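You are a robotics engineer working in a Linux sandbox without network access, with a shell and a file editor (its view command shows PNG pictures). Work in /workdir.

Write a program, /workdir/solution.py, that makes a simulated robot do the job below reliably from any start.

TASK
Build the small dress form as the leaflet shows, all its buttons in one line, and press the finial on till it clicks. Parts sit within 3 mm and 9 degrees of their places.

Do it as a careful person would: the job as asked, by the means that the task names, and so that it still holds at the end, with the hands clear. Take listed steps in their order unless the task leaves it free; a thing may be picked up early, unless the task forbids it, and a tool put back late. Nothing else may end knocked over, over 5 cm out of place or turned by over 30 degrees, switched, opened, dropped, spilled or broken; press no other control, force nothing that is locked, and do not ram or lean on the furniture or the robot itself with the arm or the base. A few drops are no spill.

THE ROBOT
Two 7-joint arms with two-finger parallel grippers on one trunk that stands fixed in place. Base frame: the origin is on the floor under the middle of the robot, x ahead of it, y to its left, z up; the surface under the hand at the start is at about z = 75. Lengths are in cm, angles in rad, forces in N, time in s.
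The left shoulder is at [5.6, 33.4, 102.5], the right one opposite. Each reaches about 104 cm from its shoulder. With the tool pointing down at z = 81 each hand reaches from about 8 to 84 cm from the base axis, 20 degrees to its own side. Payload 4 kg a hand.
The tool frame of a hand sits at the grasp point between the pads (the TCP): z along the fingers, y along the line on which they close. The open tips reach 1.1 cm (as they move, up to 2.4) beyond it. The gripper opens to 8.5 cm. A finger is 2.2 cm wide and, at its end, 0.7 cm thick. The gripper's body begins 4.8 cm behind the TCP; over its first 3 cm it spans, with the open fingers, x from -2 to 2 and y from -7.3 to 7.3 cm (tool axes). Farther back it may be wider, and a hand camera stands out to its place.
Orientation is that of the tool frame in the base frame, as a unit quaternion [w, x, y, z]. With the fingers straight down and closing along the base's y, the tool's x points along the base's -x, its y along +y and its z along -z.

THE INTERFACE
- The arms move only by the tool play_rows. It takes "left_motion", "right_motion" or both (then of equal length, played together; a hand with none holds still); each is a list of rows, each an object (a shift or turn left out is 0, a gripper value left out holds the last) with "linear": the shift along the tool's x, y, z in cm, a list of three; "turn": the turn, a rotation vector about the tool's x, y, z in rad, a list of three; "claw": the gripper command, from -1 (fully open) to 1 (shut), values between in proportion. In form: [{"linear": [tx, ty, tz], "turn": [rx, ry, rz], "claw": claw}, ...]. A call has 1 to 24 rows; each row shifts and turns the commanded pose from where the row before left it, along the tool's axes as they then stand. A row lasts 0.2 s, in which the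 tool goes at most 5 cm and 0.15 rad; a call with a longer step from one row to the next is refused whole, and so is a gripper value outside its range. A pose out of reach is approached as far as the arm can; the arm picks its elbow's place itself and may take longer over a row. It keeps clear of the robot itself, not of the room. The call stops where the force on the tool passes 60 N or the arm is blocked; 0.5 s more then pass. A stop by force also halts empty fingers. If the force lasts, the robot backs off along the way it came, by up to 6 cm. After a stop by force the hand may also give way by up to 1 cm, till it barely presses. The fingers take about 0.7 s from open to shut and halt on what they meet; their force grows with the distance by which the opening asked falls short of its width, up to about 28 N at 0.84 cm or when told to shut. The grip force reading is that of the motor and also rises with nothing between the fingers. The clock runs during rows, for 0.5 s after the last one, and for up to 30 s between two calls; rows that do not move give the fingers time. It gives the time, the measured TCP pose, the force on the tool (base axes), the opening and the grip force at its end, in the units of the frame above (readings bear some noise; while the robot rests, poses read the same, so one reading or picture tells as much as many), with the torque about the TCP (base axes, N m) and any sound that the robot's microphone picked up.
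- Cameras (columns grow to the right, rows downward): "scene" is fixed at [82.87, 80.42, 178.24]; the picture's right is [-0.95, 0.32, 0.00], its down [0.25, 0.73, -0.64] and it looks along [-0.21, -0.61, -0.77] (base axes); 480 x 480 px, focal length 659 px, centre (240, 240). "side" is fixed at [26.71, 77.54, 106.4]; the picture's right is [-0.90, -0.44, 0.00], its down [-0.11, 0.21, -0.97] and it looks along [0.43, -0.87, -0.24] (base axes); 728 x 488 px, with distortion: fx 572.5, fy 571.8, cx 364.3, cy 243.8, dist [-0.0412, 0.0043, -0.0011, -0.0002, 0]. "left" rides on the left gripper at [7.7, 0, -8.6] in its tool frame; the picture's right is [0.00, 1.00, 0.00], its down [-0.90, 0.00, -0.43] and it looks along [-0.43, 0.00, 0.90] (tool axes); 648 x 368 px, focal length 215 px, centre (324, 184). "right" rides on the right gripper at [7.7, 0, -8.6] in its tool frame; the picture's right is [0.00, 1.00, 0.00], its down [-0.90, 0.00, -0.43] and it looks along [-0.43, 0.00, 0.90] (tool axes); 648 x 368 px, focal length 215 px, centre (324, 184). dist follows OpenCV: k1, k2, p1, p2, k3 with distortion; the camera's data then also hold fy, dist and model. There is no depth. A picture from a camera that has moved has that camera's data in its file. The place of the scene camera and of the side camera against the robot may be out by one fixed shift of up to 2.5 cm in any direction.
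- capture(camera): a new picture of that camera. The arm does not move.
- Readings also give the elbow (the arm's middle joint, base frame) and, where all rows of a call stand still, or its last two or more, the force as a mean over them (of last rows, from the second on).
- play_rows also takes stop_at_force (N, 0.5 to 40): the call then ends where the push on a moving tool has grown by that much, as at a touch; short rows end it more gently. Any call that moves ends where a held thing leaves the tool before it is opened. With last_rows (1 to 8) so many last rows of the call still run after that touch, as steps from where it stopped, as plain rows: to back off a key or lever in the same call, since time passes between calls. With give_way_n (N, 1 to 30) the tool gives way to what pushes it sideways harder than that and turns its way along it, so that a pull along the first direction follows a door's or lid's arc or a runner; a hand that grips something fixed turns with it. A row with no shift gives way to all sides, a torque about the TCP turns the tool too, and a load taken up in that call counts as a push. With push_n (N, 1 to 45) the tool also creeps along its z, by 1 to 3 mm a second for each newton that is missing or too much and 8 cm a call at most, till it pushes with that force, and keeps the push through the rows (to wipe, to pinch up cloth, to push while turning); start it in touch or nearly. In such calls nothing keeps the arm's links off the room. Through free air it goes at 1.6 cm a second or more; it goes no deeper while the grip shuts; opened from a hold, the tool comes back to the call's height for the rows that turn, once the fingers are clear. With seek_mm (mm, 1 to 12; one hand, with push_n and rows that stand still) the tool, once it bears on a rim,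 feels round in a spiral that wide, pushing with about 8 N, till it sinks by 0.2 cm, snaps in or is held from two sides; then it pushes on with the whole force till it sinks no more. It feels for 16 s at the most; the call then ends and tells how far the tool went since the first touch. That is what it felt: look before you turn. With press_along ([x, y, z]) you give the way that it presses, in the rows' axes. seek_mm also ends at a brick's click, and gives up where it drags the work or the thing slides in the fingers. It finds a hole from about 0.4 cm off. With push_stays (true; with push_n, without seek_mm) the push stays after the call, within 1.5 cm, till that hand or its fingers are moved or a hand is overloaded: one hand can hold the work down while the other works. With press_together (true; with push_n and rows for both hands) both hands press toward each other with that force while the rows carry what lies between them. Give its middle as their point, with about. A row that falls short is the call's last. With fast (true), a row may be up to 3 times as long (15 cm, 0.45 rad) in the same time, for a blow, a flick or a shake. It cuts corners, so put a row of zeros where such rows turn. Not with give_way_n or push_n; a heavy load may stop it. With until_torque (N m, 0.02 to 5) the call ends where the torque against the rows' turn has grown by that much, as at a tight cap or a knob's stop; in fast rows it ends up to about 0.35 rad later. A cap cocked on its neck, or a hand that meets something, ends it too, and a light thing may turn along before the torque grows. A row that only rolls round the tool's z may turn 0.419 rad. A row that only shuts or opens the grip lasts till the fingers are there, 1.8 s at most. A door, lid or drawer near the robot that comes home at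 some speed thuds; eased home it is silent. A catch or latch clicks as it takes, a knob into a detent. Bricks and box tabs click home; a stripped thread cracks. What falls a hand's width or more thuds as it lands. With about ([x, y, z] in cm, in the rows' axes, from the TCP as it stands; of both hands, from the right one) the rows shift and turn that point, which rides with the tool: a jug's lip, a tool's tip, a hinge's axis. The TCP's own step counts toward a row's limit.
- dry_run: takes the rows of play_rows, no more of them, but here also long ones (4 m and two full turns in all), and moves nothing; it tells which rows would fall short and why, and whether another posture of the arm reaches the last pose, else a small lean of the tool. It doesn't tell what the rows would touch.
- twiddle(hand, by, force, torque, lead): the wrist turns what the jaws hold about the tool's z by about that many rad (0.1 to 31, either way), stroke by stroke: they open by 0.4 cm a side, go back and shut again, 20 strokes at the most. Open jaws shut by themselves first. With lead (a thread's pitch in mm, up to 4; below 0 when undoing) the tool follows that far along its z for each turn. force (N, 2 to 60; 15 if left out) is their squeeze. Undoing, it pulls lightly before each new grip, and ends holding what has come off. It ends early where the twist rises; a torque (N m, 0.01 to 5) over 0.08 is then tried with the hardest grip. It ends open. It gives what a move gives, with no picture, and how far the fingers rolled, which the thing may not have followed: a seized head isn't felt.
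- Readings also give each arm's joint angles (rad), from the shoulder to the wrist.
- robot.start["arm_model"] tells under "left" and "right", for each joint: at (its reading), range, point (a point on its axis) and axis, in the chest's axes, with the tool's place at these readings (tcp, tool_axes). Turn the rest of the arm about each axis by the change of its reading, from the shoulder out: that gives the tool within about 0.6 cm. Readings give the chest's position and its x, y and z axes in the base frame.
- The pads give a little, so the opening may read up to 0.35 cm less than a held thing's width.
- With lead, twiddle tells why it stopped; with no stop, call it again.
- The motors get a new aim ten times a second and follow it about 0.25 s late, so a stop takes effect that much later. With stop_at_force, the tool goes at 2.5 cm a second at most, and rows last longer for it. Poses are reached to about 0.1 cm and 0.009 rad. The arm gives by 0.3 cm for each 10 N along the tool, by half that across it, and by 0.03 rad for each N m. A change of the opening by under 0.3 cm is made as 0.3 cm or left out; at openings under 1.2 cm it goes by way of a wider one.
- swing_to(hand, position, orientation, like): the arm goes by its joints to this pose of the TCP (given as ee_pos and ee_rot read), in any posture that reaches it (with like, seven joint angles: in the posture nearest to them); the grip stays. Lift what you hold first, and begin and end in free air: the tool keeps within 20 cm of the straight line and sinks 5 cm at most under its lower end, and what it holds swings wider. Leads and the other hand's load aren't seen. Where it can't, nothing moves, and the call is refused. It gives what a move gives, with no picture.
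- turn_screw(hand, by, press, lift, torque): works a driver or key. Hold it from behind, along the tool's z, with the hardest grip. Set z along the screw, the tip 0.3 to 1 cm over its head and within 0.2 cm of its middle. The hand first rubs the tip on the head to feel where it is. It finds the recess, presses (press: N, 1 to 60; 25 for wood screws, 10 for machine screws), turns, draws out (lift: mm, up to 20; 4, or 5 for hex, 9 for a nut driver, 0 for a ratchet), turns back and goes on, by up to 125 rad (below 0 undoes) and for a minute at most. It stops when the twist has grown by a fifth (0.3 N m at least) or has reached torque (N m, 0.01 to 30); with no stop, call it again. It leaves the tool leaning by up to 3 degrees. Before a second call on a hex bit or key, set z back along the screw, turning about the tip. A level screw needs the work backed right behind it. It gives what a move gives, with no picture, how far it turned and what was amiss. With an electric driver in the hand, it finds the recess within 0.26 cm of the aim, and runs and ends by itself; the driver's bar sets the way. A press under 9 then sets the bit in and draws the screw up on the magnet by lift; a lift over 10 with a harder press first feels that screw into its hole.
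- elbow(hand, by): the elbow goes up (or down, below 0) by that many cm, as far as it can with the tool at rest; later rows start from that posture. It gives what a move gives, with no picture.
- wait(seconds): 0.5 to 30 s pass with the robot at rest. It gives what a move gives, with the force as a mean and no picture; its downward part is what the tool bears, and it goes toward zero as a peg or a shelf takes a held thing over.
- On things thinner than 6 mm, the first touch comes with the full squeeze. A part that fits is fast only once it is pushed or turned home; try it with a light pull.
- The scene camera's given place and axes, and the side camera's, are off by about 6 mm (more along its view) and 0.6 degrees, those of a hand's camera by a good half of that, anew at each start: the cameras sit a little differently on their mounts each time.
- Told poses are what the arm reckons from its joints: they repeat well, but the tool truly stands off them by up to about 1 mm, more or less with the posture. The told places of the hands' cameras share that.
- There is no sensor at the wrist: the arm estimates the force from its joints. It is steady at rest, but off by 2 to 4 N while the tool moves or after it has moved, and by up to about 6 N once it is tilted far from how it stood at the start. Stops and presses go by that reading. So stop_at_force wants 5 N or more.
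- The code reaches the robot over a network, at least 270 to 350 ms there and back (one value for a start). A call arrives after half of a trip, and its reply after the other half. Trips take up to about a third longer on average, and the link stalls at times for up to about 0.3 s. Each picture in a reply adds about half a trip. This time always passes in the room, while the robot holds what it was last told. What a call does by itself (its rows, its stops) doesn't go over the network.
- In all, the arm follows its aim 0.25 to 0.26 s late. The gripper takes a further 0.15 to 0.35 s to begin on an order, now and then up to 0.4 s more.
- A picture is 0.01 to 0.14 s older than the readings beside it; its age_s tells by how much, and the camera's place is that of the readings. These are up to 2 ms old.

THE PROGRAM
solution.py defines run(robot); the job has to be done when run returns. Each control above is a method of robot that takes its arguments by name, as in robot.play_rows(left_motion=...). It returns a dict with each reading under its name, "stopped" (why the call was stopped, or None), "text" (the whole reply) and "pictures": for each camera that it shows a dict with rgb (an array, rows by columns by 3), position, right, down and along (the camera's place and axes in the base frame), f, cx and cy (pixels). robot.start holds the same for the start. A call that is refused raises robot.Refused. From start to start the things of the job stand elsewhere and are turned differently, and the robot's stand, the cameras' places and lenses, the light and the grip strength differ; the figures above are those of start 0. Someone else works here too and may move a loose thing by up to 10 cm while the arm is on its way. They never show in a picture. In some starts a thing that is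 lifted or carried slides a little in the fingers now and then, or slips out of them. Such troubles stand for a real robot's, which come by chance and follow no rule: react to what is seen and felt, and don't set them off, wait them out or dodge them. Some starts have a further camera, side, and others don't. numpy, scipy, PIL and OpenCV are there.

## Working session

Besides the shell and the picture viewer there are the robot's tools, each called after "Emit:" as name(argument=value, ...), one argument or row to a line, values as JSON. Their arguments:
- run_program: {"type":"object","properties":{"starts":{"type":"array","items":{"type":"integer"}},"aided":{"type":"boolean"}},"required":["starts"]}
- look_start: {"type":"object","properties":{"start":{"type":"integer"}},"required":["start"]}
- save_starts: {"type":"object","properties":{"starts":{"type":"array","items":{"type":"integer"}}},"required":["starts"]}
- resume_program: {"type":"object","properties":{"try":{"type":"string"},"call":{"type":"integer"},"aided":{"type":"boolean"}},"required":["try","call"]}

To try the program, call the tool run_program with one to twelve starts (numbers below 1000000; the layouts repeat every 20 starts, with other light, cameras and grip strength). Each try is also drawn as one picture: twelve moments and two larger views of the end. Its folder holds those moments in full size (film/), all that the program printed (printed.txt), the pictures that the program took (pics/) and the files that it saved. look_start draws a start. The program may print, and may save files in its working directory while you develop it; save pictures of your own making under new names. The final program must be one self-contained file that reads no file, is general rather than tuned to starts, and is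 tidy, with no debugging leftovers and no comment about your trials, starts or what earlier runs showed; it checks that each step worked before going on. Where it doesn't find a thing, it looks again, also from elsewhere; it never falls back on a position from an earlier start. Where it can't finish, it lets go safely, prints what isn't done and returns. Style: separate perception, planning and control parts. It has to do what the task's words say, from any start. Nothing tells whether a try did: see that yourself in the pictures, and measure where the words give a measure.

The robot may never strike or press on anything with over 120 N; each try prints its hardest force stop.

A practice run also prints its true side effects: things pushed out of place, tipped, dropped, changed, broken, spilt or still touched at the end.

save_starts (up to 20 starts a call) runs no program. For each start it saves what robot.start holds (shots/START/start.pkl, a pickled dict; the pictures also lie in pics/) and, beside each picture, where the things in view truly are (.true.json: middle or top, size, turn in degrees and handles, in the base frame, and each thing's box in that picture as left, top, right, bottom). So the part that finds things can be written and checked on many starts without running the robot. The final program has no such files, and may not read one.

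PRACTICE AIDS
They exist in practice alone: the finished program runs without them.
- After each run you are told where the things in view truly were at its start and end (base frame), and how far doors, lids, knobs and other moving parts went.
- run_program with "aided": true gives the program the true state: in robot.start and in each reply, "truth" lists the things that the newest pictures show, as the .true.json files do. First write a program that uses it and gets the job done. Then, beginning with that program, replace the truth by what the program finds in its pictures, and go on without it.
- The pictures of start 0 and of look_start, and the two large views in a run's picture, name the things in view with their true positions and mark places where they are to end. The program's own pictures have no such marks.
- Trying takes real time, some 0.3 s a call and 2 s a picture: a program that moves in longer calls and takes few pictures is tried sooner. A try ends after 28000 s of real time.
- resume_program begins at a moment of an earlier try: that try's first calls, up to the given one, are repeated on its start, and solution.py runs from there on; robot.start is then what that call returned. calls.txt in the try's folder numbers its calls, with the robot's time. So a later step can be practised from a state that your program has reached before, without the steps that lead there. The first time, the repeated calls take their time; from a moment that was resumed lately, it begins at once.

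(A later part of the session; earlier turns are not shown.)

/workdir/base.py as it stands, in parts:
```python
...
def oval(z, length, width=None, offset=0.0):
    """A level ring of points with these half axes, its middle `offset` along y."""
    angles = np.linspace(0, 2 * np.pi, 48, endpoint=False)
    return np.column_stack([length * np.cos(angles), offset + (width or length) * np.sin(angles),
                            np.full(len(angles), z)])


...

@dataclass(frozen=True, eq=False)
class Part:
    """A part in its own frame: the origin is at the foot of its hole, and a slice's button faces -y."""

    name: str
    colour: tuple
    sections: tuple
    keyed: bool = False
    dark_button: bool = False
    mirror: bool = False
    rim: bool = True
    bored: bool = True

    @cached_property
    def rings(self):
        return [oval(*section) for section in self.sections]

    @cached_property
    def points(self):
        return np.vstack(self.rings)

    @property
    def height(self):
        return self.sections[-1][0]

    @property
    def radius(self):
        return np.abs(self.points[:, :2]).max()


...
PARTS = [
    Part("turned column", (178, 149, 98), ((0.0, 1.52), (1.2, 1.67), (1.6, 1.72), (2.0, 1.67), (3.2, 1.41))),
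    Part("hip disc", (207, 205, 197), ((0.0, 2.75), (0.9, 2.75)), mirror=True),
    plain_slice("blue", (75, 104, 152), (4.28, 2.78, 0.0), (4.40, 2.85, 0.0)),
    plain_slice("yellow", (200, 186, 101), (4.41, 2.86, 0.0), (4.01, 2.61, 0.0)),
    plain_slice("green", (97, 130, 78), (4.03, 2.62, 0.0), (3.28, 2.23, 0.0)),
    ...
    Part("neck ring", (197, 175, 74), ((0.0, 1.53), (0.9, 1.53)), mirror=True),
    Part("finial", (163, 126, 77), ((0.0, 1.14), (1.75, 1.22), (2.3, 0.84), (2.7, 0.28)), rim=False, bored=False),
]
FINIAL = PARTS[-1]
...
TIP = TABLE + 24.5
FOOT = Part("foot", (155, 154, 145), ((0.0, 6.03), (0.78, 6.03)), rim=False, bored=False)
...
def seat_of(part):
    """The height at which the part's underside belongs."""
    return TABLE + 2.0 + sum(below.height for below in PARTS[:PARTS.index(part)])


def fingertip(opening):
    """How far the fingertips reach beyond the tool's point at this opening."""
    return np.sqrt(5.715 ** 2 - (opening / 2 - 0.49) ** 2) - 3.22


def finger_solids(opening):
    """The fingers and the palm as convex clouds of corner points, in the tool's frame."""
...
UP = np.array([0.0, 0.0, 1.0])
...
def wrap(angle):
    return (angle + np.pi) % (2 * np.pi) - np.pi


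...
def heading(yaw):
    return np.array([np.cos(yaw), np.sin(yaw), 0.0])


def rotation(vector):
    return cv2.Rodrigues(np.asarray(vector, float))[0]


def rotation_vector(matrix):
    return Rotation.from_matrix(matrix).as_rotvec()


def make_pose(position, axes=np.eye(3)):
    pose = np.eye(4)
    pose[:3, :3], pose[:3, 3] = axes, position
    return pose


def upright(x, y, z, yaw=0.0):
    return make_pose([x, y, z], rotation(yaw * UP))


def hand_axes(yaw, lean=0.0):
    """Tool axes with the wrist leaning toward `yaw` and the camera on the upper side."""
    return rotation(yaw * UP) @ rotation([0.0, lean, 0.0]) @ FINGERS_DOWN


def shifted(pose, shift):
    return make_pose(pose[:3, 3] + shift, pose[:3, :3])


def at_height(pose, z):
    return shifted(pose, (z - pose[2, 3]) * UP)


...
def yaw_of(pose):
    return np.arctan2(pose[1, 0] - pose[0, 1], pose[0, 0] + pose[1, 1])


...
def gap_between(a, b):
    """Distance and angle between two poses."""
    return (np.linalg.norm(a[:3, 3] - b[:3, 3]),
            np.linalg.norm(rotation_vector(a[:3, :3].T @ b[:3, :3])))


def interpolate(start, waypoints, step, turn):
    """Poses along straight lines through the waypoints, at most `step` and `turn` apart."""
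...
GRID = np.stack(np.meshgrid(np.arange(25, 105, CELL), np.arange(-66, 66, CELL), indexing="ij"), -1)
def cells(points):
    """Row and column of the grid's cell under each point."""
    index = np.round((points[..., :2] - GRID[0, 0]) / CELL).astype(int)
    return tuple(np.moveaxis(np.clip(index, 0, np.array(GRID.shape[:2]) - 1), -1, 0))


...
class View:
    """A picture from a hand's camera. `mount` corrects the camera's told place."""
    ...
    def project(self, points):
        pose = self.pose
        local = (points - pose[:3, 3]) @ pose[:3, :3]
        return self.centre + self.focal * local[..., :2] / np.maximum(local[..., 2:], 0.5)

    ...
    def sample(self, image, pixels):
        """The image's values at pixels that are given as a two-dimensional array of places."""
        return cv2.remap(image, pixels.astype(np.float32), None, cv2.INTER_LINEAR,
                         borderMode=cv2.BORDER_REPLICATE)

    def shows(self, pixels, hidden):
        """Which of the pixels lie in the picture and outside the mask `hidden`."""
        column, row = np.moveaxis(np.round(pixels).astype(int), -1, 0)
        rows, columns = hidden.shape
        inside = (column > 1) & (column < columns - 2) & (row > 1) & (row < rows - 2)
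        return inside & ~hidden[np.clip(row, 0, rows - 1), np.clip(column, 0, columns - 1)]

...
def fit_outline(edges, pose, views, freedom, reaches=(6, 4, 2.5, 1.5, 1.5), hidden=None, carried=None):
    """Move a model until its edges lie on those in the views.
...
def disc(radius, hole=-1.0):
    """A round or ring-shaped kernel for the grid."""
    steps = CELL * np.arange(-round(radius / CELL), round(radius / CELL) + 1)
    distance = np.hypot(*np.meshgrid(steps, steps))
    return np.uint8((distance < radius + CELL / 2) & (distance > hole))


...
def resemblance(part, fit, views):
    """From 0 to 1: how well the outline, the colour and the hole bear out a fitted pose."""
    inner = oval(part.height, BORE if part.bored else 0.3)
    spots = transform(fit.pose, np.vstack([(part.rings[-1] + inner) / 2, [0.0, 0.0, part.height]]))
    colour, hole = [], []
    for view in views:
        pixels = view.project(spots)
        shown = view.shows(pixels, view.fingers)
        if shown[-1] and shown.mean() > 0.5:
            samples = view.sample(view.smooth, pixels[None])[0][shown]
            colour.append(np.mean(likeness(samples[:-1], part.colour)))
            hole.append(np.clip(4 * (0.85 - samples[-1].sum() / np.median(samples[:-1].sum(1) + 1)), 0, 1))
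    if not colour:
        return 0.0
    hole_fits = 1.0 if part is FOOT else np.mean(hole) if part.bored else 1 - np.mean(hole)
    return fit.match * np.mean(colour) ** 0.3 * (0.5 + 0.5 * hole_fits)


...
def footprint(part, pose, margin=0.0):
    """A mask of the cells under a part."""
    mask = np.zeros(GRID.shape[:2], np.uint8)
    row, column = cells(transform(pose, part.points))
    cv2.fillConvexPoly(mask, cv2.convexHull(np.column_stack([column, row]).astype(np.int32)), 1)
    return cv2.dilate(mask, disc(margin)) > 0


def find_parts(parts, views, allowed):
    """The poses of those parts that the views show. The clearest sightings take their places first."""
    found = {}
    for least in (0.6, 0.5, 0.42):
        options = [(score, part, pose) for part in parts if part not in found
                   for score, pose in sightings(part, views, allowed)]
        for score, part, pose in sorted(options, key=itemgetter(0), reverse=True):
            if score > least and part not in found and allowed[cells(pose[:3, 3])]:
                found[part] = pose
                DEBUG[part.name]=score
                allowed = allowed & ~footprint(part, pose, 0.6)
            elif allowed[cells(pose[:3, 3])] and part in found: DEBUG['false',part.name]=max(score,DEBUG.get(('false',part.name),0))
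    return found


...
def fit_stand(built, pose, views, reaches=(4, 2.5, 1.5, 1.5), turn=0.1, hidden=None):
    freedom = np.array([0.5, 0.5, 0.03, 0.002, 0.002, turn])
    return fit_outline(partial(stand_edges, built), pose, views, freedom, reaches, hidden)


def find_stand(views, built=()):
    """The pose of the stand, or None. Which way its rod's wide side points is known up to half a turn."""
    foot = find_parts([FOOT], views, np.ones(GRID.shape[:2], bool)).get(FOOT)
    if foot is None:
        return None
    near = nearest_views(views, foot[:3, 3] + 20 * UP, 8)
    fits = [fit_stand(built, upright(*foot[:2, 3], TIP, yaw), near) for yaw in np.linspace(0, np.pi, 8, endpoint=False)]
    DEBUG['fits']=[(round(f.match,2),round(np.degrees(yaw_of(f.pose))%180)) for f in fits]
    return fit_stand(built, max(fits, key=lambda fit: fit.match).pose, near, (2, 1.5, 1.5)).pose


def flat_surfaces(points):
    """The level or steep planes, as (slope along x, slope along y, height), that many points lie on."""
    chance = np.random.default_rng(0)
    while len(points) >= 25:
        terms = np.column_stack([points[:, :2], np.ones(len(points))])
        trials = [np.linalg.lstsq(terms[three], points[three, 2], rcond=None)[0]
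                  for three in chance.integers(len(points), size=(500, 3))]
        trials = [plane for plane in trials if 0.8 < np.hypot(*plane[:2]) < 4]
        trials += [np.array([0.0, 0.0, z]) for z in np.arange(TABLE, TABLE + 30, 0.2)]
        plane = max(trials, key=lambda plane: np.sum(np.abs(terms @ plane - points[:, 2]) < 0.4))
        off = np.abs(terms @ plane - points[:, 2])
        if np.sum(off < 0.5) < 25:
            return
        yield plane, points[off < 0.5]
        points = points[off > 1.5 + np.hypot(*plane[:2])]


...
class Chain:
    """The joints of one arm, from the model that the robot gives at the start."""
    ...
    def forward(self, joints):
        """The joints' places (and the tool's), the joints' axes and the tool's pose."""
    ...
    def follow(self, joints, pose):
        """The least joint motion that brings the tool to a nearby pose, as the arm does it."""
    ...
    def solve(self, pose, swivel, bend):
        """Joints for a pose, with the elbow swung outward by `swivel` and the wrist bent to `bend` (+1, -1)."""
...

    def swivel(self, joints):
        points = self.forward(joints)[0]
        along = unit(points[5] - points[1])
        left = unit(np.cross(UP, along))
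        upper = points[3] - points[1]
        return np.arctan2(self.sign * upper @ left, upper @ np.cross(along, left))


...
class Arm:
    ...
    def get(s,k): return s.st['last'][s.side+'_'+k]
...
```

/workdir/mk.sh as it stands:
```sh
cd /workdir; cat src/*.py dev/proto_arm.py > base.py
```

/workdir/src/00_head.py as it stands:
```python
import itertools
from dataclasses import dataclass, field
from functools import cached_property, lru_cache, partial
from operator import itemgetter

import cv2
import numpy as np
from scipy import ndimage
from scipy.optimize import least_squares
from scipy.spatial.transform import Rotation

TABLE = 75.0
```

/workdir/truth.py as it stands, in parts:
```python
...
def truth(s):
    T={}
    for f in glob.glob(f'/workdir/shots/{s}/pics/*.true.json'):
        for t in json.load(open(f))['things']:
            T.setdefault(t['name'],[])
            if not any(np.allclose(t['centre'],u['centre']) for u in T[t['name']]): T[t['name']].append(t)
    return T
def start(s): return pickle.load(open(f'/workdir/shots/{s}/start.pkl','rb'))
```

```bash
cd /workdir && python - <<'E'
s=open('src/33_find.py').read()
def rep(a,b,new):
    global s
    i=s.index(a); j=s.index(b,i+5); s=s[:i]+new+'\n\n'+s[j:]
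s=s.replace("""    hole_fits = 1.0 if part is FOOT else np.mean(hole) if part.bored else 1 - np.mean(hole)
""","""    hole_fits = 1.0 if part is FOOT else np.mean(hole) if part.bored else 0.6 - np.mean(hole)
""").replace("for least in (0.6, 0.5, 0.42)","for least in (0.55, 0.45, 0.35)")
s=s.replace("""                DEBUG[part.name]=score
""","""                DEBUG[part.name]=score  #DBG
""").replace("DEBUG.get(('false',part.name),0))","DEBUG.get(('false',part.name),0))  #DBG")
rep('def find_stand(','def flat_surfaces','''def fit_rod(built, position, views):
    """The stand's pose from close views of its tip. The rod's wide side is known up to half a turn."""
    fits = [fit_stand(built, upright(*position[:2], TIP, yaw), views, (5, 3, 2, 1.5, 1.5))
            for yaw in np.linspace(0, np.pi, 12, endpoint=False)]
    note('rod fits', sorted([(round(float(f.match),2),round(np.degrees(yaw_of(f.pose))%180)) for f in fits])[::-1][:6])  #DBG
    return fit_stand(built, max(fits, key=lambda fit: fit.match).pose, views, (2, 1.5, 1.5, 1.5))


def fit_held(part, pose, view):
    """Fit a part that is held between the fingers, where it may have slid or tipped."""
    freedom = np.array([0.5, 0.3, 0.15, 0.03, 0.1, 0.05 * part.keyed])
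    return fit_outline(partial(part_edges, part), pose, [view], freedom, (10, 6, 4, 2.5, 1.5, 1.5))


def fit_mounted(part, pose, views):
    """Fit a part that sits on the rod."""
    freedom = np.array([0.2, 0.2, 0.3, 0.01, 0.01, 0.1 * part.keyed])
    return fit_outline(partial(part_edges, part), pose, views, freedom, (5, 3, 2, 1.5))


def table_colour(views, places):
    """The table's colour among the places where the parts lie."""
    points = np.array([(a + b) / 2 for a, b in itertools.combinations(places, 2)])
    samples = []
    for view in views:
        pixels = view.project(points)
        samples.append(view.sample(view.smooth, pixels[None])[0][view.shows(pixels, view.fingers)])
    return np.median(np.vstack(samples), axis=0)


def table_top(places):
    """A mask of the cells that are surely on the table: those well inside the ring of its things."""
    row, column = cells(np.array(places))
    mask = np.zeros(GRID.shape[:2], np.uint8)
    cv2.fillConvexPoly(mask, cv2.convexHull(np.column_stack([column, row]).astype(np.int32)), 1)
    return cv2.erode(mask, disc(3.0)) > 0
''')
s+='''

@dataclass
class Scene:
    """All that is known of the table."""

    stand: np.ndarray = None
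    clutter: np.ndarray = None
    table: np.ndarray = None
    lying: dict = field(default_factory=dict)
    built: list = field(default_factory=list)

    def place_of(self, part):
        """Where the part belongs on the rod."""
        return at_height(self.stand, seat_of(part))
'''
open('src/33_find.py','w').write(s)
s=open('src/10_shapes.py').read()
s=s.replace("    bored: bool = True\n","    bored: bool = True\n    held_from: float = 0.2\n")
s=s.replace('''(2.0, 1.67), (3.2, 1.41))),''','''(2.0, 1.67), (3.2, 1.41)),
         held_from=0.6),''').replace("(2.7, 0.28)), rim=False, bored=False),","(2.7, 0.28)),\n         rim=False, bored=False, held_from=0.5),")
s+='''

def hand_solids(opening):
    """The whole hand up to the wrist: fingers, body, cameras and the box on its back."""
    boxes = [((3.0, 9.7), (-2.3, 2.3), (-12.0, -7.0)), ((3.0, 7.5), (-4.7, 4.7), (-19.0, -13.0)),
             ((-6.0, -3.0), (-2.5, 2.5), (-11.5, -7.5))]
    body = np.vstack([oval(-7.5, 4.2)[::6], oval(-36.0, 5.0)[::6]])
    return finger_solids(opening) + [np.array(list(itertools.product(*box))) for box in boxes] + [body]


def filled(solids):
    """Points about a centimetre apart on the edges of convex solids and across them."""
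    points = np.vstack([np.linspace(a, b, int(np.linalg.norm(b - a)) + 2)
                        for solid in solids for a, b in itertools.combinations(solid, 2)])
    return points[np.unique(np.round(points / [0.7, 0.7, 0.9]), axis=0, return_index=True)[1]]


@lru_cache(maxsize=None)
def hand_points(opening):
    return filled(hand_solids(opening))
'''
open('src/10_shapes.py','w').write(s)
E
cat > src/42_plan.py <<'E'


WIDEST = 8.53
LEAN = 1.03
HOVER = 5.0
WRIST_HOME = np.array([38.0, 46.0, 142.0])


def home_pose(chain, axes):
    """Where an arm waits, and changes its posture, with its tool turned this way."""
    return make_pose(WRIST_HOME * [1, chain.sign, 1] + chain.hand * axes[:, 2], axes)


@dataclass
class Grip:
    """A way to take a part: the hand's yaw against the part's own, and its lean."""

    part: Part
    yaw: float
    lean: float

    @cached_property
    def span(self):
        """The part's extent along the line on which the fingers close."""
        across = self.part.points @ heading(self.yaw + np.pi / 2)
        return across.min(), across.max()

    @property
    def width(self):
        return self.span[1] - self.span[0]

    @property
    def opening(self):
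        return round(min(self.width + 1.8, WIDEST), 1)

    def tool(self, pose):
        """The tool's pose for the part at this pose: pads across its middle, just clear of its underside."""
        axes, tip = hand_axes(self.yaw, self.lean), fingertip(self.width)
        middle = axes @ [-1.1 * np.sin(self.lean) / np.sin(LEAN), 0.0, tip - 0.25]
        lowest = axes[2] @ [-1.1 * np.sign(self.lean), 0.0, tip]
        position = np.mean(self.span) * heading(self.yaw + np.pi / 2) - middle
        return pose @ make_pose([*position[:2], self.part.held_from - lowest], axes)

    @cached_property
    def loaded(self):
        """The points of the hand with the part in it."""
        return np.vstack([hand_points(self.opening), transform(np.linalg.inv(self.tool(np.eye(4))), self.part.points[::3])])


def sight_poses(chain, grip, stand):
    """Two tool poses from which the camera sees both the held part and the rod, and the one over the rod."""
    over = grip.tool(at_height(stand, TIP + 1.0))
    back, aside = heading(yaw_of(stand) + grip.yaw), over[:3, 1]
    if aside @ (chain.shoulder - over[:3, 3]) < 0:
        aside = -aside
    return [shifted(over, 2.0 * back + (grip.width / 2 + 6.0) * aside),
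            shifted(over, (3.0 + 1.6 * grip.part.radius) * back), over]


@dataclass
class Trip:
    """An arm's way from home to a part, on with it to `goal`, and back home."""

    side: str
    grip: Grip
    goal: np.ndarray
    posture: np.ndarray
    inward: list
    carry: list
    outward: list


class Planner:
    """Plans trips for one part in the scene as it is now."""

    def __init__(self, scene, part, chains, postures, margin):
        self.scene, self.part, self.chains = scene, part, chains
        self.resting = {side: chains[side].limbs(joints) for side, joints in postures.items()}
        self.near, self.far = self._heights(margin, 1.0), self._heights(margin + 0.6, 2.5)
        self.beside_rod = self._heights(margin, None)

    def _heights(self, margin, rod_margin):
        """How high the hand must stay over each cell. With no `rod_margin` the stand is left out."""
        scene = self.scene
        things = [(part, pose, margin) for part, pose in scene.lying.items() if part is not self.part]
        heights = cv2.dilate(np.where(scene.clutter > TABLE, scene.clutter + margin, 0.0), disc(margin))
        if rod_margin:
            rod = Part("rod", (), ((0.0, 0.7), (TIP - TABLE, 0.7)))
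            foot = at_height(scene.stand, TABLE)
            things += [(FOOT, foot, margin + 0.6), (rod, foot, rod_margin)]
            things += [(part, scene.place_of(part), rod_margin) for part in scene.built]
        for part, pose, room in things:
            top = transform(pose, part.points)[:, 2].max() + room
            heights = np.maximum(heights, top * footprint(part, pose, room))
        return heights

    @staticmethod
    def _clear(poses, points, heights):
        return not any(np.any(placed[:, 2] < heights[cells(placed)])
                       for placed in (transform(pose, points) for pose in poses))

    def _follow(self, side, joints, start, waypoints):
        """The arm's joints after it has gone through the waypoints, or None if it can't."""
        chain, other = self.chains[side], self.resting["right" if side == "left" else "left"]
        for pose in interpolate(start, waypoints, 5.0, 0.2):
            joints = chain.follow(joints, pose)
            if joints is None:
                return None
            limbs = chain.limbs(joints)
            if cdist(limbs, other).min() < 19 or np.any(limbs[:6, 2] - 6 < self.far[cells(limbs[:6])]):
                return None
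        return joints

    def _route(self, side, joints, start, goal, points, turn=0.0):
        """Waypoints through free space, on which the hand turns about the vertical, and the last joints."""
        a, b = start[:3, 3], goal[:3, 3]
        low = min(a[2], b[2])
        detours = [[np.array(via)] for via in itertools.product(range(36, 77, 10), range(-40, 41, 10), (low, low + 5, 106))]
        detours += [[a + (z - a[2]) * UP, b + (z - b[2]) * UP] for z in (low + 4, low + 10, 104)]
        detours.sort(key=lambda vias: np.linalg.norm(np.diff([a, *vias, b], axis=0), axis=1).sum())
        refusals = 0
        for vias in [[]] + detours[:60]:
            stops = np.array([a, *vias, b])
            shares = np.r_[0, np.cumsum(np.linalg.norm(np.diff(stops, axis=0), axis=1) + 1e-3)]
            shares /= shares[-1]
            marks = np.union1d(shares, np.linspace(0, 1, int(abs(turn) / 2) + 2))[1:]
            waypoints = [make_pose([np.interp(mark, shares, stop) for stop in stops.T],
                                   rotation(mark * turn * UP) @ start[:3, :3]) for mark in marks]
            if self._clear(interpolate(start, waypoints, 2.0, 0.15), points, self.far):
                end = self._follow(side, joints, start, waypoints)
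                if end is not None:
                    return waypoints, end
                refusals += 1
                if refusals == 3:
                    break
        return None, None

    def _can_grip(self, grip, pose):
        tool = grip.tool(pose)
        return (self._clear([tool], hand_points(grip.opening), self.near)
                and self._clear([shifted(tool, HOVER * UP)], grip.loaded, self.far))

    def _trip(self, side, grip, pose, goal, turn, arrival, work):
        """Plan the way to the part at `pose`, the carry to `arrival`, the moves `work` there and the way home."""
        chain, tool, empty = self.chains[side], grip.tool(pose), hand_points(grip.opening)
        hover = shifted(tool, HOVER * UP)
        for swivel, bend in itertools.product((0.7, 0.35, 1.0), (-1, 1) if grip.lean == LEAN else (1,)):
            joints = chain.solve(tool, swivel, bend)
            joints = None if joints is None else self._follow(side, joints, tool, [hover])
            if joints is None:
                continue
            carry, carried = self._route(side, joints, hover, arrival, grip.loaded, turn)
            done = carry and self._follow(side, carried, arrival, work)
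            if done is None:
                continue
            inward, posture = self._route(side, joints, hover, home_pose(chain, tool[:3, :3]), empty)
            outward = inward and self._route(side, done, work[-1], home_pose(chain, arrival[:3, :3]), empty)[0]
            if outward:
                return Trip(side, grip, goal, posture, inward[::-1] + [hover], carry, outward)
        return None

    @cached_property
    def stances(self):
        """The arms and yaws with which a leaning hand can run the part down the rod, the easiest first."""
        stand, found = self.scene.stand, []
        yaws = (0.0, np.pi) if self.part.keyed else np.linspace(0, 2 * np.pi, 12, endpoint=False)
        for (side, chain), yaw in itertools.product(self.chains.items(), yaws):
            grip = Grip(self.part, yaw, LEAN)
            seated = grip.tool(self.scene.place_of(self.part))
            reach = seated[:3, 3] - chain.hand * seated[:3, 2] - chain.shoulder
            strain = (abs(np.linalg.norm(reach) - 50) + 8 * abs(wrap(yaw_of(stand) + yaw - 2.6 * chain.sign))
                      + 6 * abs(np.sin(yaw)))
            if np.linalg.norm(reach) < 69 and self._clear([seated], hand_points(grip.opening), self.beside_rod):
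                found.append((strain, side, yaw))
        return [stance[1:] for stance in sorted(found)[:4]]

    def threading(self, pose, stances=None):
        """A trip that takes the part, lying at this pose, to its place on the rod. None if there is none."""
        stand, place = self.scene.stand, self.scene.place_of(self.part)
        for side, yaw in stances or self.stances[:2]:
            grip = Grip(self.part, yaw, LEAN)
            turn = wrap(yaw_of(stand) - yaw_of(pose)) if self.part.keyed else 0.0
            lying = upright(*pose[:3, 3], yaw_of(stand) - turn)
            if abs(turn) < 1.0 and self._can_grip(grip, lying):
                sights = sight_poses(self.chains[side], grip, stand)
                work = sights[1:] + [grip.tool(place), sights[2], shifted(sights[1], 4.0 * UP)]
                trip = self._trip(side, grip, lying, place, turn, sights[0], work)
                if trip:
                    return trip
        return None

    def _upright_grips(self, pose):
        """Grips from above that fit in beside the part's neighbours, as (side, grip), the surest first."""
        options = []
        for (side, chain), step, lean in itertools.product(self.chains.items(), range(24), (0.0, 0.25, -0.25, 0.5, 0.7)):
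            grip = Grip(self.part, step * np.pi / 12, lean)
            tool = grip.tool(pose)
            reach = np.linalg.norm(tool[:3, 3] + HOVER * UP - chain.hand * tool[:3, 2] - chain.shoulder)
            awry = self.part.keyed * (0 if step % 12 == 0 else 1.5 if step % 6 == 0 else 2 + abs(np.sin(2 * grip.yaw)))
            aside = abs(wrap(yaw_of(pose) + grip.yaw - 2.8 * chain.sign))
            if reach < 72 and grip.width < WIDEST - 0.9:
                options.append((awry + 2 * abs(lean) + max(reach - 60, 0) / 8 + 0.1 * aside, side, grip))
        options.sort(key=itemgetter(0))
        return list(itertools.islice((option[1:] for option in options if self._can_grip(option[2], pose)), 8))

    def _stages(self, pose, side, yaw):
        """Free spots on the table from which the leaning hand can take the part, the handiest first."""
        chain, stand, grip = self.chains[side], self.scene.stand, Grip(self.part, yaw, LEAN)
        free = self.scene.table & (cv2.dilate(self.near, disc(self.part.radius + 1.0)) == 0)
        spots = GRID[::7, ::7][free[::7, ::7]]
        wrist = spots + np.sin(LEAN) * chain.hand * heading(yaw_of(stand) + yaw)[:2]
        reach = np.linalg.norm(wrist - chain.shoulder[:2], axis=1)
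        cost = (np.linalg.norm(spots - pose[:2, 3], axis=1) + 0.7 * np.linalg.norm(spots - stand[:2, 3], axis=1)
                + 2 * np.maximum(np.abs(reach - 47) - 12, 0))
        offered = []
        for spot in spots[np.argsort(cost)]:
            stage = upright(*spot, TABLE, yaw_of(stand))
            if (all(np.linalg.norm(spot - other) > 4 for other in offered)
                    and self._clear([grip.tool(stage)], hand_points(grip.opening), self.far) and self._can_grip(grip, stage)):
                offered.append(spot)
                yield stage

    def staging(self, pose):
        """A trip that sets the part down where, and as, it can be taken to the rod. None if there is none."""
        grips = self._upright_grips(pose)
        for stance in self.stances if grips else ():
            for stage in itertools.islice(self._stages(pose, *stance), 20):
                if not self.threading(stage, [stance]):
                    continue
                for side, grip in grips:
                    least = wrap(yaw_of(stage) - yaw_of(pose))
                    for turn in (least, least - np.copysign(2 * np.pi, least)) if self.part.keyed else (0.0, 1.0, -1.0):
                        goal = upright(*stage[:3, 3], yaw_of(pose) + turn)
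                        down, over = grip.tool(goal), shifted(grip.tool(goal), HOVER * UP)
                        if self._can_grip(grip, goal) and self.chains[side].solve(over, 0.7, 1) is not None:
                            trip = self._trip(side, grip, pose, goal, turn, over, [down, over])
                            if trip:
                                return trip
        return None


def plan_trip(scene, part, chains, postures):
    """The next trip for a part: straight to the rod if that can be, else to a better spot on the table."""
    for margin in (0.8, 0.4, 0.1):
        planner = Planner(scene, part, chains, postures, margin)
        trip = planner.threading(scene.lying[part]) or planner.staging(scene.lying[part])
        if trip:
            return trip
    return None
E
python - <<'E'
s=open('/workdir/src/40_chain.py').read()
i=s.index('    def swivel(')
s=s[:i]+'''    def limbs(self, joints):
        """Points along the forearm (the first six) and the hand."""
        points = self.forward(joints)[0]
        return np.vstack([np.linspace(points[3], points[5], 6), np.linspace(points[5], points[7], 5)[1:]])
'''
open('/workdir/src/40_chain.py','w').write(s)
E
sed -i 's/^from scipy.optimize.*/&\nfrom scipy.spatial.distance import cdist/' src/00_head.py
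cat > dev/hooks.py <<'E'

import pickle, time
DEBUG={}
def note(*a):
    with open('log.txt','a') as f: print(*a,file=f)
E
echo 'cd /workdir; cat src/*.py dev/hooks.py > base.py' > mk.sh; sh mk.sh
cat > dev/evalplan.py <<'E'
import sys; sys.path.insert(0,'/workdir')
from dev.data import *; from truth import *
def scene_of(s):
    T=truth(s); f=T['dress form foot'][0]; sc=Scene(stand=upright(*f['centre'][:2],TIP,np.radians(f['yaw'])))
    for p in PARTS:
        if NAME[p.name] in T: t=T[NAME[p.name]][0]; sc.lying[p]=upright(*t['centre'][:2],75,np.radians(t['yaw']))
    H=np.full(GRID.shape[:2],TABLE)
    for b in T.get('book',[]):
        q=(GRID-b['centre'][:2])@rotation(np.radians(b['yaw'])*UP)[:2,:2]; H[(np.abs(q)<[10.3,7.2]).all(-1)]=80.2
    x0=max(p[0,3]+k.radius for k,p in sc.lying.items())+1.5; x0=max(x0,77)
    H=np.where((GRID[...,0]>x0)&(GRID[...,1]>(T['book'][0]['centre'][1]+12 if 'book' in T else -5)),np.minimum(75+1.73*(GRID[...,0]-x0),105),H)
    sc.clutter=H; sc.table=table_top([p[:3,3] for p in sc.lying.values()]+[sc.stand[:3,3]]); return sc
if __name__=='__main__':
  for s in map(int,sys.argv[1:]):
    S=start(s); C={k:Chain(S,k) for k in('left','right')}; sc=scene_of(s)
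    Q={k:C[k].solve(home_pose(C[k],hand_axes(3.*C[k].sign)),.7,1) for k in C}; out=[]; worst=0
    for p in PARTS:
        o=''
        for k in range(3):
            if p not in sc.lying: break
            t0=time.time(); tr=plan_trip(sc,p,C,Q); worst=max(worst,time.time()-t0)
            if tr is None: o+='FAIL'; break
            Q[tr.side]=C[tr.side].solve(tr.outward[-1],.7,-1 if tr.grip.lean==LEAN else 1)
            if Q[tr.side] is None: Q[tr.side]=tr.posture
            if tr.goal[2,3]>76: o+=tr.side[0].upper()+'%d'%(np.degrees(yaw_of(sc.stand)+tr.grip.yaw)%360)+('+' if tr.posture[5]>0 else ''); break
            o+=tr.side[0]+('(%.2f)'%tr.grip.lean if tr.grip.lean else '')+('*' if p.keyed and abs(np.sin(tr.grip.yaw))>.1 else ''); sc.lying[p]=tr.goal
        sc.lying.pop(p,None); sc.built.append(p); out.append(o)
    print(s,'%.1fs'%worst,' '.join(out),flush=True)
E
(python dev/evalplan.py 0 1 2 3 4 5 6 7 8 9 > /tmp/a.txt 2>&1 & python dev/evalplan.py 10 11 12 13 14 15 16 17 18 19 > /tmp/b.txt 2>&1; wait); cat /tmp/a.txt /tmp/b.txt
```

```text
0 1.4s FAIL R236+ lL87 rR267 l(-0.25)L87 l(0.50)R267 L87 l(0.70)L87 rR267 lR267 lR267 R236+ R236 R236
1 0.5s lR185+ R185+ lR185+ rR185+ lR185+ R185+ rR185+ lR185+ rR185+ lR185+ lR185+ FAIL R214+ R214+
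2 1.1s ll(0.25)l(0.25) R183 lR183 L183+ lR183+ l(0.25)R183+ L183+ R183+ lR183 R183 R183 L183+ L183+ R183+
3 0.9s R166 R166+ lR166+ r*R166 lR166 lR166 rR166 lR166 rR166 lR166 lR166+ FAIL rR166 L166+
4 0.5s lR220+ R220+ lR220+ rR220+ lR220+ l(0.50)R220+ rR220+ l(0.25)R220+ rR220+ R220+ lR220+ L160 R220 R220+
5 60.9s R230+ rR230+ lR260 rR260 R260+ lR260 rR260 R260+ rR260 lR260 l(0.50)*R260 r(0.50)R199 R230 R230
6 0.4s L150+ l(0.25)L150+ L91 r(0.25)L91 R271 l(0.25)R271 rR271+ r(0.70)R271 rR271 lR271 l(0.25)R271 L150+ L150 L150
7 3.1s r(0.25)L202 R172 l(-0.25)R172 rR172 lR172 lR172 r*R172 l(0.50)R172 L172 lR172 lR172 r(0.50)L202+ L202+ rL202
8 0.7s rL118+ R239+ lL89 l(0.50)L89 lR269 l(0.25)R269 L89+ l(0.25)L89 rR269 lR269 l(0.70)*R269 r(0.70)R208+ R208+ R208+
9 0.5s l(0.50)L115+ rL115+ R266+ FAIL R266+ lL86 rR266 lR266 rR266 lR266 FAIL L115 R235 L115+
10 1.6s FAIL R216+ lL156+ rL156+ lL156+ lL156+ rL156+ l*L156+ rL156+ lL156+ lL156+ L126 L126+ R216+
11 0.6s rR205+ R205+ l(-0.25)R175+ rR175+ R175 lR175+ lR175+ rR175 rR175 lR175+ l*R175 R205+ R205 R205+
12 0.3s rL168+ L139+ l*L109 L109+ lL109+ l(0.50)L109 rL109+ lL109 rL109+ L109+ lL109 L139+ FAIL L139+
13 0.6s L167+ R167 L167+ L167+ rR167+ lR167 rR167+ lR167+ rR167 lR167+ lR167+ FAIL rR167 FAIL
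14 3.7s r(0.25)R236 R236+ L87 rR267 l(0.50)R267 l(0.25)*L87 lR267 l(0.50)R267 rR267 lR267 r(0.25)R267 R236+ R206+ R206+
15 0.6s rR180 R180 FAIL FAIL lR180+ lR180+ FAIL l(-0.25)R180+ R180 lR180+ lR180 l(0.50)R180 L180+ rR180+
16 0.3s R253+ R253+ lL102 rR283+ rL102+ L102 l(0.25)L102+ lL102 r(0.25)L102+ L102+ lL102 L102 R253 L102+
17 0.4s L133+ lR223+ l(-0.25)L104 r(0.70)L104 l(0.25)L104 l(0.25)L104 L104+ lL104 L104+ lL104 L104 R223+ rL133+ L133+
18 3.7s L192 R252 FAIL FAIL rR252 l(0.25)L72+ rR252 l(0.70)*R252 rR252 R252 l(0.25)R252 R252 R252 R252
19 5.4s rR187+ R187+ lL97 R277+ lL97 lL97 R277 l(0.25)*L97 rL97 L97 lL97 R247+ R247 R247
```

```bash
cd /workdir && python - <<'E'
s=open('src/42_plan.py').read()
s=s.replace("stances or self.stances[:2]","stances or self.stances")
s=s.replace("""            if joints is None:
                return None
            limbs""","""            if joints is None or abs(joints[5]) < 0.25:
                return None
            limbs""")
open('src/42_plan.py','w').write(s)
E
sh mk.sh; cat > t.py <<'E'
from dev.evalplan import *
for s,i in((0,0),(1,11),(3,11),(9,3),(9,10),(10,0),(12,12),(13,11),(13,13),(15,2),(15,6),(18,2),(5,1)):
    S=start(s); C={k:Chain(S,k) for k in('left','right')}; sc=scene_of(s); p=PARTS[i]
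    for q in PARTS[:i]: sc.lying.pop(q,None); sc.built.append(q)
    Q={k:C[k].solve(home_pose(C[k],hand_axes(3.*C[k].sign)),.7,1) for k in C}
    for m in (.8,.1):
        P=Planner(sc,p,C,Q,m); po=sc.lying[p]; g=P._upright_grips(po)
        print(s,p.name,po[:2,3],np.degrees(yaw_of(po)).round(),'stand',sc.stand[:2,3],'stances',len(P.stances),'grips',[(a[0],round(np.degrees(yaw_of(po)+b.yaw))%360,b.lean) for a,b in g][:4],'stages',[len(list(P._stages(po,*st))) for st in P.stances])
E
python t.py
```

```text
0 turned column [77.9 -8.6] -151.0 stand [64.3  3.8] stances 4 grips [] stages [2, 0, 0, 0]
0 turned column [77.9 -8.6] -151.0 stand [64.3  3.8] stances 4 grips [] stages [3, 1, 6, 6]
1 neck piece [76.9  7.6] -65.0 stand [67.1  6.2] stances 4 grips [] stages [58, 51, 54, 55]
1 neck piece [76.9  7.6] -65.0 stand [67.1  6.2] stances 4 grips [] stages [61, 55, 59, 60]
3 neck piece [79.6 -8.3] -71.0 stand [63.8 -1.5] stances 4 grips [] stages [43, 44, 43, 43]
3 neck piece [79.6 -8.3] -71.0 stand [63.8 -1.5] stances 4 grips [] stages [47, 49, 46, 44]
9 yellow slice [ 57.1 -41.7] 23.0 stand [64.7  0.8] stances 2 grips [('r', 203, 0.0), ('r', 23, 0.0), ('r', 203, 0.25), ('r', 203, -0.25)] stages [0, 0]
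9 yellow slice [ 57.1 -41.7] 23.0 stand [64.7  0.8] stances 2 grips [('r', 203, 0.0), ('r', 23, 0.0), ('r', 203, 0.25), ('r', 203, -0.25)] stages [0, 1]
9 shoulder slice [63.7 11.2] 174.0 stand [64.7  0.8] stances 2 grips [] stages [6, 4]
9 shoulder slice [63.7 11.2] 174.0 stand [64.7  0.8] stances 2 grips [] stages [15, 10]
10 turned column [80.6  1.1] -80.0 stand [66.8 12. ] stances 4 grips [] stages [1, 1, 2, 1]
10 turned column [80.6  1.1] -80.0 stand [66.8 12. ] stances 4 grips [] stages [3, 5, 4, 4]
12 neck ring [ 67.  -35.4] 177.0 stand [67.1 -7.6] stances 4 grips [] stages [34, 41, 33, 33]
12 neck ring [ 67.  -35.4] 177.0 stand [67.1 -7.6] stances 4 grips [] stages [41, 40, 36, 37]
13 neck piece [ 67.7 -14.9] -179.0 stand [64.1 -3.3] stances 4 grips [] stages [54, 54, 49, 47]
13 neck piece [ 67.7 -14.9] -179.0 stand [64.1 -3.3] stances 4 grips [] stages [61, 62, 57, 50]
13 finial [ 72.  -37.4] -131.0 stand [64.1 -3.3] stances 4 grips [] stages [53, 55, 52, 49]
13 finial [ 72.  -37.4] -131.0 stand [64.1 -3.3] stances 4 grips [] stages [61, 60, 56, 50]
15 blue slice [54.6 30.6] -83.0 stand [57.9  0.1] stances 2 grips [('l', 97, 0.0), ('l', 277, 0.0), ('l', 97, 0.25), ('l', 97, -0.25)] stages [0, 0]
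15 blue slice [54.6 30.6] -83.0 stand [57.9  0.1] stances 2 grips [('l', 97, 0.0), ('l', 277, 0.0), ('l', 97, 0.25), ('l', 97, -0.25)] stages [0, 0]
15 purple slice [69.8 -8.3] -169.0 stand [57.9  0.1] stances 2 grips [] stages [2, 2]
15 purple slice [69.8 -8.3] -169.0 stand [57.9  0.1] stances 2 grips [] stages [5, 5]
18 blue slice [61.5 26.4] -76.0 stand [65.3 -0.5] stances 2 grips [('l', 104, 0.0), ('l', 284, 0.0), ('l', 104, 0.25), ('l', 104, -0.25)] stages [0, 0]
18 blue slice [61.5 26.4] -76.0 stand [65.3 -0.5] stances 2 grips [('l', 104, 0.0), ('l', 284, 0.0), ('l', 104, 0.25), ('l', 104, -0.25)] stages [0, 3]
5 hip disc [ 59.8 -15.5] 136.0 stand [65.9  8.6] stances 4 grips [('r', 196, 0.0), ('r', 211, 0.0), ('r', 181, 0.0), ('r', 226, 0.0)] stages [1, 1, 1, 1]
5 hip disc [ 59.8 -15.5] 136.0 stand [65.9  8.6] stances 4 grips [('r', 196, 0.0), ('r', 211, 0.0), ('r', 181, 0.0), ('r', 226, 0.0)] stages [2, 2, 3, 3]
```

```bash
cd /workdir && cat > src/50_arm.py <<'E'


# ======================================================================================
# Control: moving one arm, and noticing when a move does not go as planned.
# ======================================================================================

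class Setback(Exception):
    """A step did not work out; it may on another try."""


class Arm:
    """One arm with its gripper and camera. Both arms share the dict of the newest readings."""

    def __init__(self, robot, side, readings):
        self.robot, self.side, self.readings = robot, side, readings
        self.chain = Chain(robot.start, side)
        self.mount = None
        self.trail = []

    def read(self, name):
        return np.array(self.readings[f"{self.side}_{name}"])

    @property
    def pose(self):
        w, x, y, z = self.read("ee_rot")
        return make_pose(self.read("ee_pos"), Rotation.from_quat([x, y, z, w]).as_matrix())

    @property
    def opening(self):
        return float(self.read("finger_gap"))

    def _note(self, reply):
        self.readings.update(reply)
        extra={k:v for k,v in reply.items() if not k.startswith(('left','right','chest','stopped')) and k not in('t','text','pictures','truth')}  #DBG
        if extra or reply['stopped']: note('    !', reply['t'], extra, reply['stopped'])  #DBG
        return reply

    def _play(self, rows, **options):
        return self._note(self.robot.play_rows(**{f"{self.side}_motion": rows}, **options))

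    def _glide(self, goal, shares, **options):
        """One call that takes the tool these shares of the straight way to the goal."""
        start = self.pose
        spin = rotation_vector(start[:3, :3].T @ goal[:3, :3])
        poses = [make_pose(start[:3, 3] + share * (goal - start)[:3, 3], start[:3, :3] @ rotation(share * spin))
                 for share in (0.0, *shares)]
        steps = [np.linalg.inv(before) @ after for before, after in zip(poses, poses[1:])]
        return self._play([{"linear": step[:3, 3].tolist(), "turn": rotation_vector(step[:3, :3]).tolist()}
                           for step in steps], **options)

    def move(self, *waypoints, pace=4.5):
        """Go through free air, easing into and out of each stretch."""
        for goal in interpolate(self.pose, waypoints, 13 * pace, 1.8):
            self.trail.append(self.pose)
            distance, angle = gap_between(self.pose, goal)
            count = int(np.ceil(np.pi / 2 * max(distance / pace, angle / 0.14))) + 1
            shares = (1 - np.cos(np.pi * np.arange(1, count + 1) / count)) / 2
            stopped = self._glide(goal, [*shares, 1.0])["stopped"]
            distance, angle = gap_between(self.pose, goal)
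            if distance > .2 or angle > .02: note('    short', self.side, round(distance,2), round(angle,3), self.read('joint angles'))  #DBG
            if stopped or distance > 1.0 or angle > 0.06:
                raise Setback(f"the {self.side} arm fell short: {stopped or 'out of reach'}")

    def feel(self, goal, step=0.5, force=7.0):
        """Go slowly toward the goal, and stop at a touch. True if something was touched."""
        self.trail.append(self.pose)
        for stop in interpolate(self.pose, [goal], 22 * step, 1.0):
            distance, angle = gap_between(self.pose, stop)
            count = min(int(max(distance / step, angle / 0.05)) + 1, 23)
            if self._glide(stop, [*np.arange(1, count + 1) / count, 1.0], stop_at_force=force)["stopped"]:
                return True
        return False

    def retrace(self, length=0):
        """Go back the way the hand came, until its trail has this length."""
        while len(self.trail) > length:
            *earlier, last = self.trail
            self.move(last, pace=3.0)
            self.trail = earlier

    def swing(self, joints):
        """Change to another posture at home."""
        pose = self.chain.forward(joints)[2]
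        x, y, z, w = Rotation.from_matrix(pose[:3, :3]).as_quat().tolist()
        if np.abs(self.read("joint angles") - joints).max() > 0.1:
            self._note(self.robot.swing_to(hand=self.side, position=pose[:3, 3].tolist(), orientation=[w, x, y, z],
                                           like=joints.tolist()))
        self.trail = []
        if np.abs(self.read("joint angles") - joints).max() > 0.1: note('    swing off', self.read("joint angles") - joints)  #DBG
        if gap_between(self.pose, pose)[0] > 15:
            raise Setback(f"the {self.side} arm did not reach its posture")

    def set_fingers(self, opening):
        self._play([{"claw": float(np.clip(1 - 2 * opening / WIDEST, -1, 1))}])

    def look(self):
        picture = self.robot.capture(camera=self.side)["pictures"][self.side]
        return View(picture, self.pose, self.opening, np.eye(4) if self.mount is None else self.mount)
E
cat > src/60_job.py <<'E'


# ======================================================================================
# The job.
# ======================================================================================

# Where the left hand looks at the table from, as (x, y, z, yaw, lean); the right hand mirrors it.
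SURVEYS = [
    [(46, 30, 105, 0.0, 0.0), (54, 18, 104, 1.57, 0.0), (58, 0, 104, 2.2, 0.45),
     (72, 10, 104, 3.14, 0.45), (72, 32, 104, 3.14, 0.45), (52, 30, 104, 3.9, 0.0)],
    [(42, 12, 105, 0.0, 0.0), (50, 44, 104, 1.2, 0.0), (68, 42, 104, 2.6, 0.45),
     (68, 21, 104, 3.14, 0.45), (54, 4, 104, 3.14, 0.45), (42, 20, 104, 3.14, 0.45)],
]


class Job:
    def __init__(self, robot):
        readings = dict(robot.start)
        self.robot = robot
        self.arms = {side: Arm(robot, side, readings) for side in ("right", "left")}
        self.scene = Scene()

    def go_home(self, arm, yaw):
        """From high above the table, take the posture for looking down with this yaw."""
        arm.move(at_height(arm.pose, max(arm.pose[2, 3], 108.0)))
        arm.move(home_pose(arm.chain, arm.pose[:3, :3]))
        arm.swing(arm.chain.solve(home_pose(arm.chain, hand_axes(yaw * arm.chain.sign)), 0.7, 1))

    def look_around(self, arm, spots):
        """Pictures from the spots. The first ones also tell how the camera sits on the hand."""
        sign, views = arm.chain.sign, []
        self.go_home(arm, 0.3)
        arm.set_fingers(WIDEST)
        for x, y, z, yaw, lean in spots:
            arm.move(make_pose([x, y * sign, z], hand_axes(yaw * sign, lean)))
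            views.append(arm.look())
        arm.move(home_pose(arm.chain, arm.pose[:3, :3]))
        return views
E
cat > dev/collect.py <<'E'
def vdump(v): return ({'rgb':v.rgb,'right':v.told[:3,0],'down':v.told[:3,1],'along':v.told[:3,2],'position':v.told[:3,3],'f':v.focal,'cx':v.centre[0]+.5,'cy':v.centre[1]+.5},v.tool,v.opening)
class Spy:
    def __init__(s,r): s.r=r; s.T={}; s.B=[]; s.see(r.start)
    def see(s,o):
        for t in o.get('truth') or []:
            if t['name']=='book':
                if not any(b['centre']==t['centre'] for b in s.B): s.B.append(t)
            else: s.T[t['name']]=t
    def __getattr__(s,k):
        a=getattr(s.r,k)
        if k!='capture': return a
        def f(**kw): o=a(**kw); s.see(o); return o
        return f
def run(robot):
    robot=Spy(robot); J=Job(robot); out={}
    for A in J.arms.values(): J.go_home(A,.3)
    for k in (0,1):
        for A in J.arms.values(): out[A.side,k]=[vdump(v) for v in J.look_around(A,SURVEYS[k])]
    f=np.array(robot.T['dress form foot']['centre']); A=J.arms['left' if f[1]>0 else 'right']; sg=A.chain.sign
    J.go_home(A,2.8); az=np.arctan2(*(f-A.chain.shoulder)[1::-1]); ax=hand_axes(az+np.pi,.45); out['rod']=[]; out['side']=A.side
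    A.move(make_pose([50,25*sg,106],ax))
    for a,b in ((-10,0),(-7,7),(0,7),(0,0),(0,-7),(-7,-7),(-4,0),(-4,4),(-4,-4)):
        P=make_pose([f[0],f[1],103]+(a-3.2)*heading(az)+b*heading(az+np.pi/2),ax)
        if A.chain.solve(P,.7,1) is None: out['rod'].append(None); continue
        A.move(P); out['rod'].append(vdump(A.look()))
    out['T']=robot.T; out['B']=robot.B; pickle.dump(out,open('survey.pkl','wb'))
E
sh mk.sh; cat base.py dev/collect.py > solution.py; cat > t.py <<'E'
from dev.data import *; from truth import *
S=start(0)
for side in('left','right'):
  C=Chain(S,side); sg=C.sign
  for sp in SURVEYS:
    h=home_pose(C,hand_axes(.3*sg)); q=C.solve(h,.7,1); W=[make_pose([x,y*sg,z],hand_axes(yaw*sg,l)) for x,y,z,yaw,l in sp]; W.append(home_pose(C,W[-1][:3,:3])); Q=[]
    for p in interpolate(h,W,2,.1):
        q=C.follow(q,p)
        if q is None: print('fail',p[:3,3]); break
        Q.append(q)
    print(np.min(Q,0),np.max(Q,0))
for s in range(20):
    S=start(s); print(S['left_ee_pos'],S['left_ee_rot'],S['right_ee_pos'],S['right_ee_rot']) if s<6 else 0
E
python t.py
```

```text
[-1.39  0.08 -1.6   1.01  0.01  0.91 -0.89] [ 0.29  0.69 -0.07  1.58  0.56  1.59  2.67]
[-1.42 -0.1  -1.62  1.2  -0.23  0.78 -0.96] [0.51 0.64 0.36 2.04 0.5  1.6  2.66]
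[-1.39  0.08 -1.6   1.01  0.01  0.91 -0.89] [ 0.29  0.69 -0.07  1.58  0.56  1.59  2.67]
[-1.42 -0.1  -1.62  1.2  -0.23  0.78 -0.96] [0.51 0.64 0.35 2.04 0.5  1.6  2.66]
[44.77, 30.78, 110.72] [0.001, 0.0, 1.0, 0.0] [50.3, -20.45, 102.45] [0.0, 0.0, 1.0, 0.0]
[51.75, 35.78, 103.64] [0.001, 0.001, 1.0, 0.0] [44.67, -10.82, 110.49] [0.0, 0.001, 1.0, 0.0]
[50.63, 36.99, 105.53] [0.001, 0.0, 1.0, -0.001] [45.1, -8.73, 111.13] [0.0, 0.0, 1.0, 0.0]
[47.62, 26.25, 103.36] [0.0, 0.0, 1.0, 0.001] [52.02, -15.69, 102.27] [0.0, 0.0, 1.0, 0.0]
[47.95, 25.58, 106.65] [0.0, 0.0, 1.0, 0.0] [41.1, -20.63, 108.55] [0.001, 0.0, 1.0, 0.0]
[44.99, 30.49, 103.5] [0.001, 0.0, 1.0, -0.001] [45.12, -8.86, 107.17] [0.0, 0.001, 1.0, 0.0]
```

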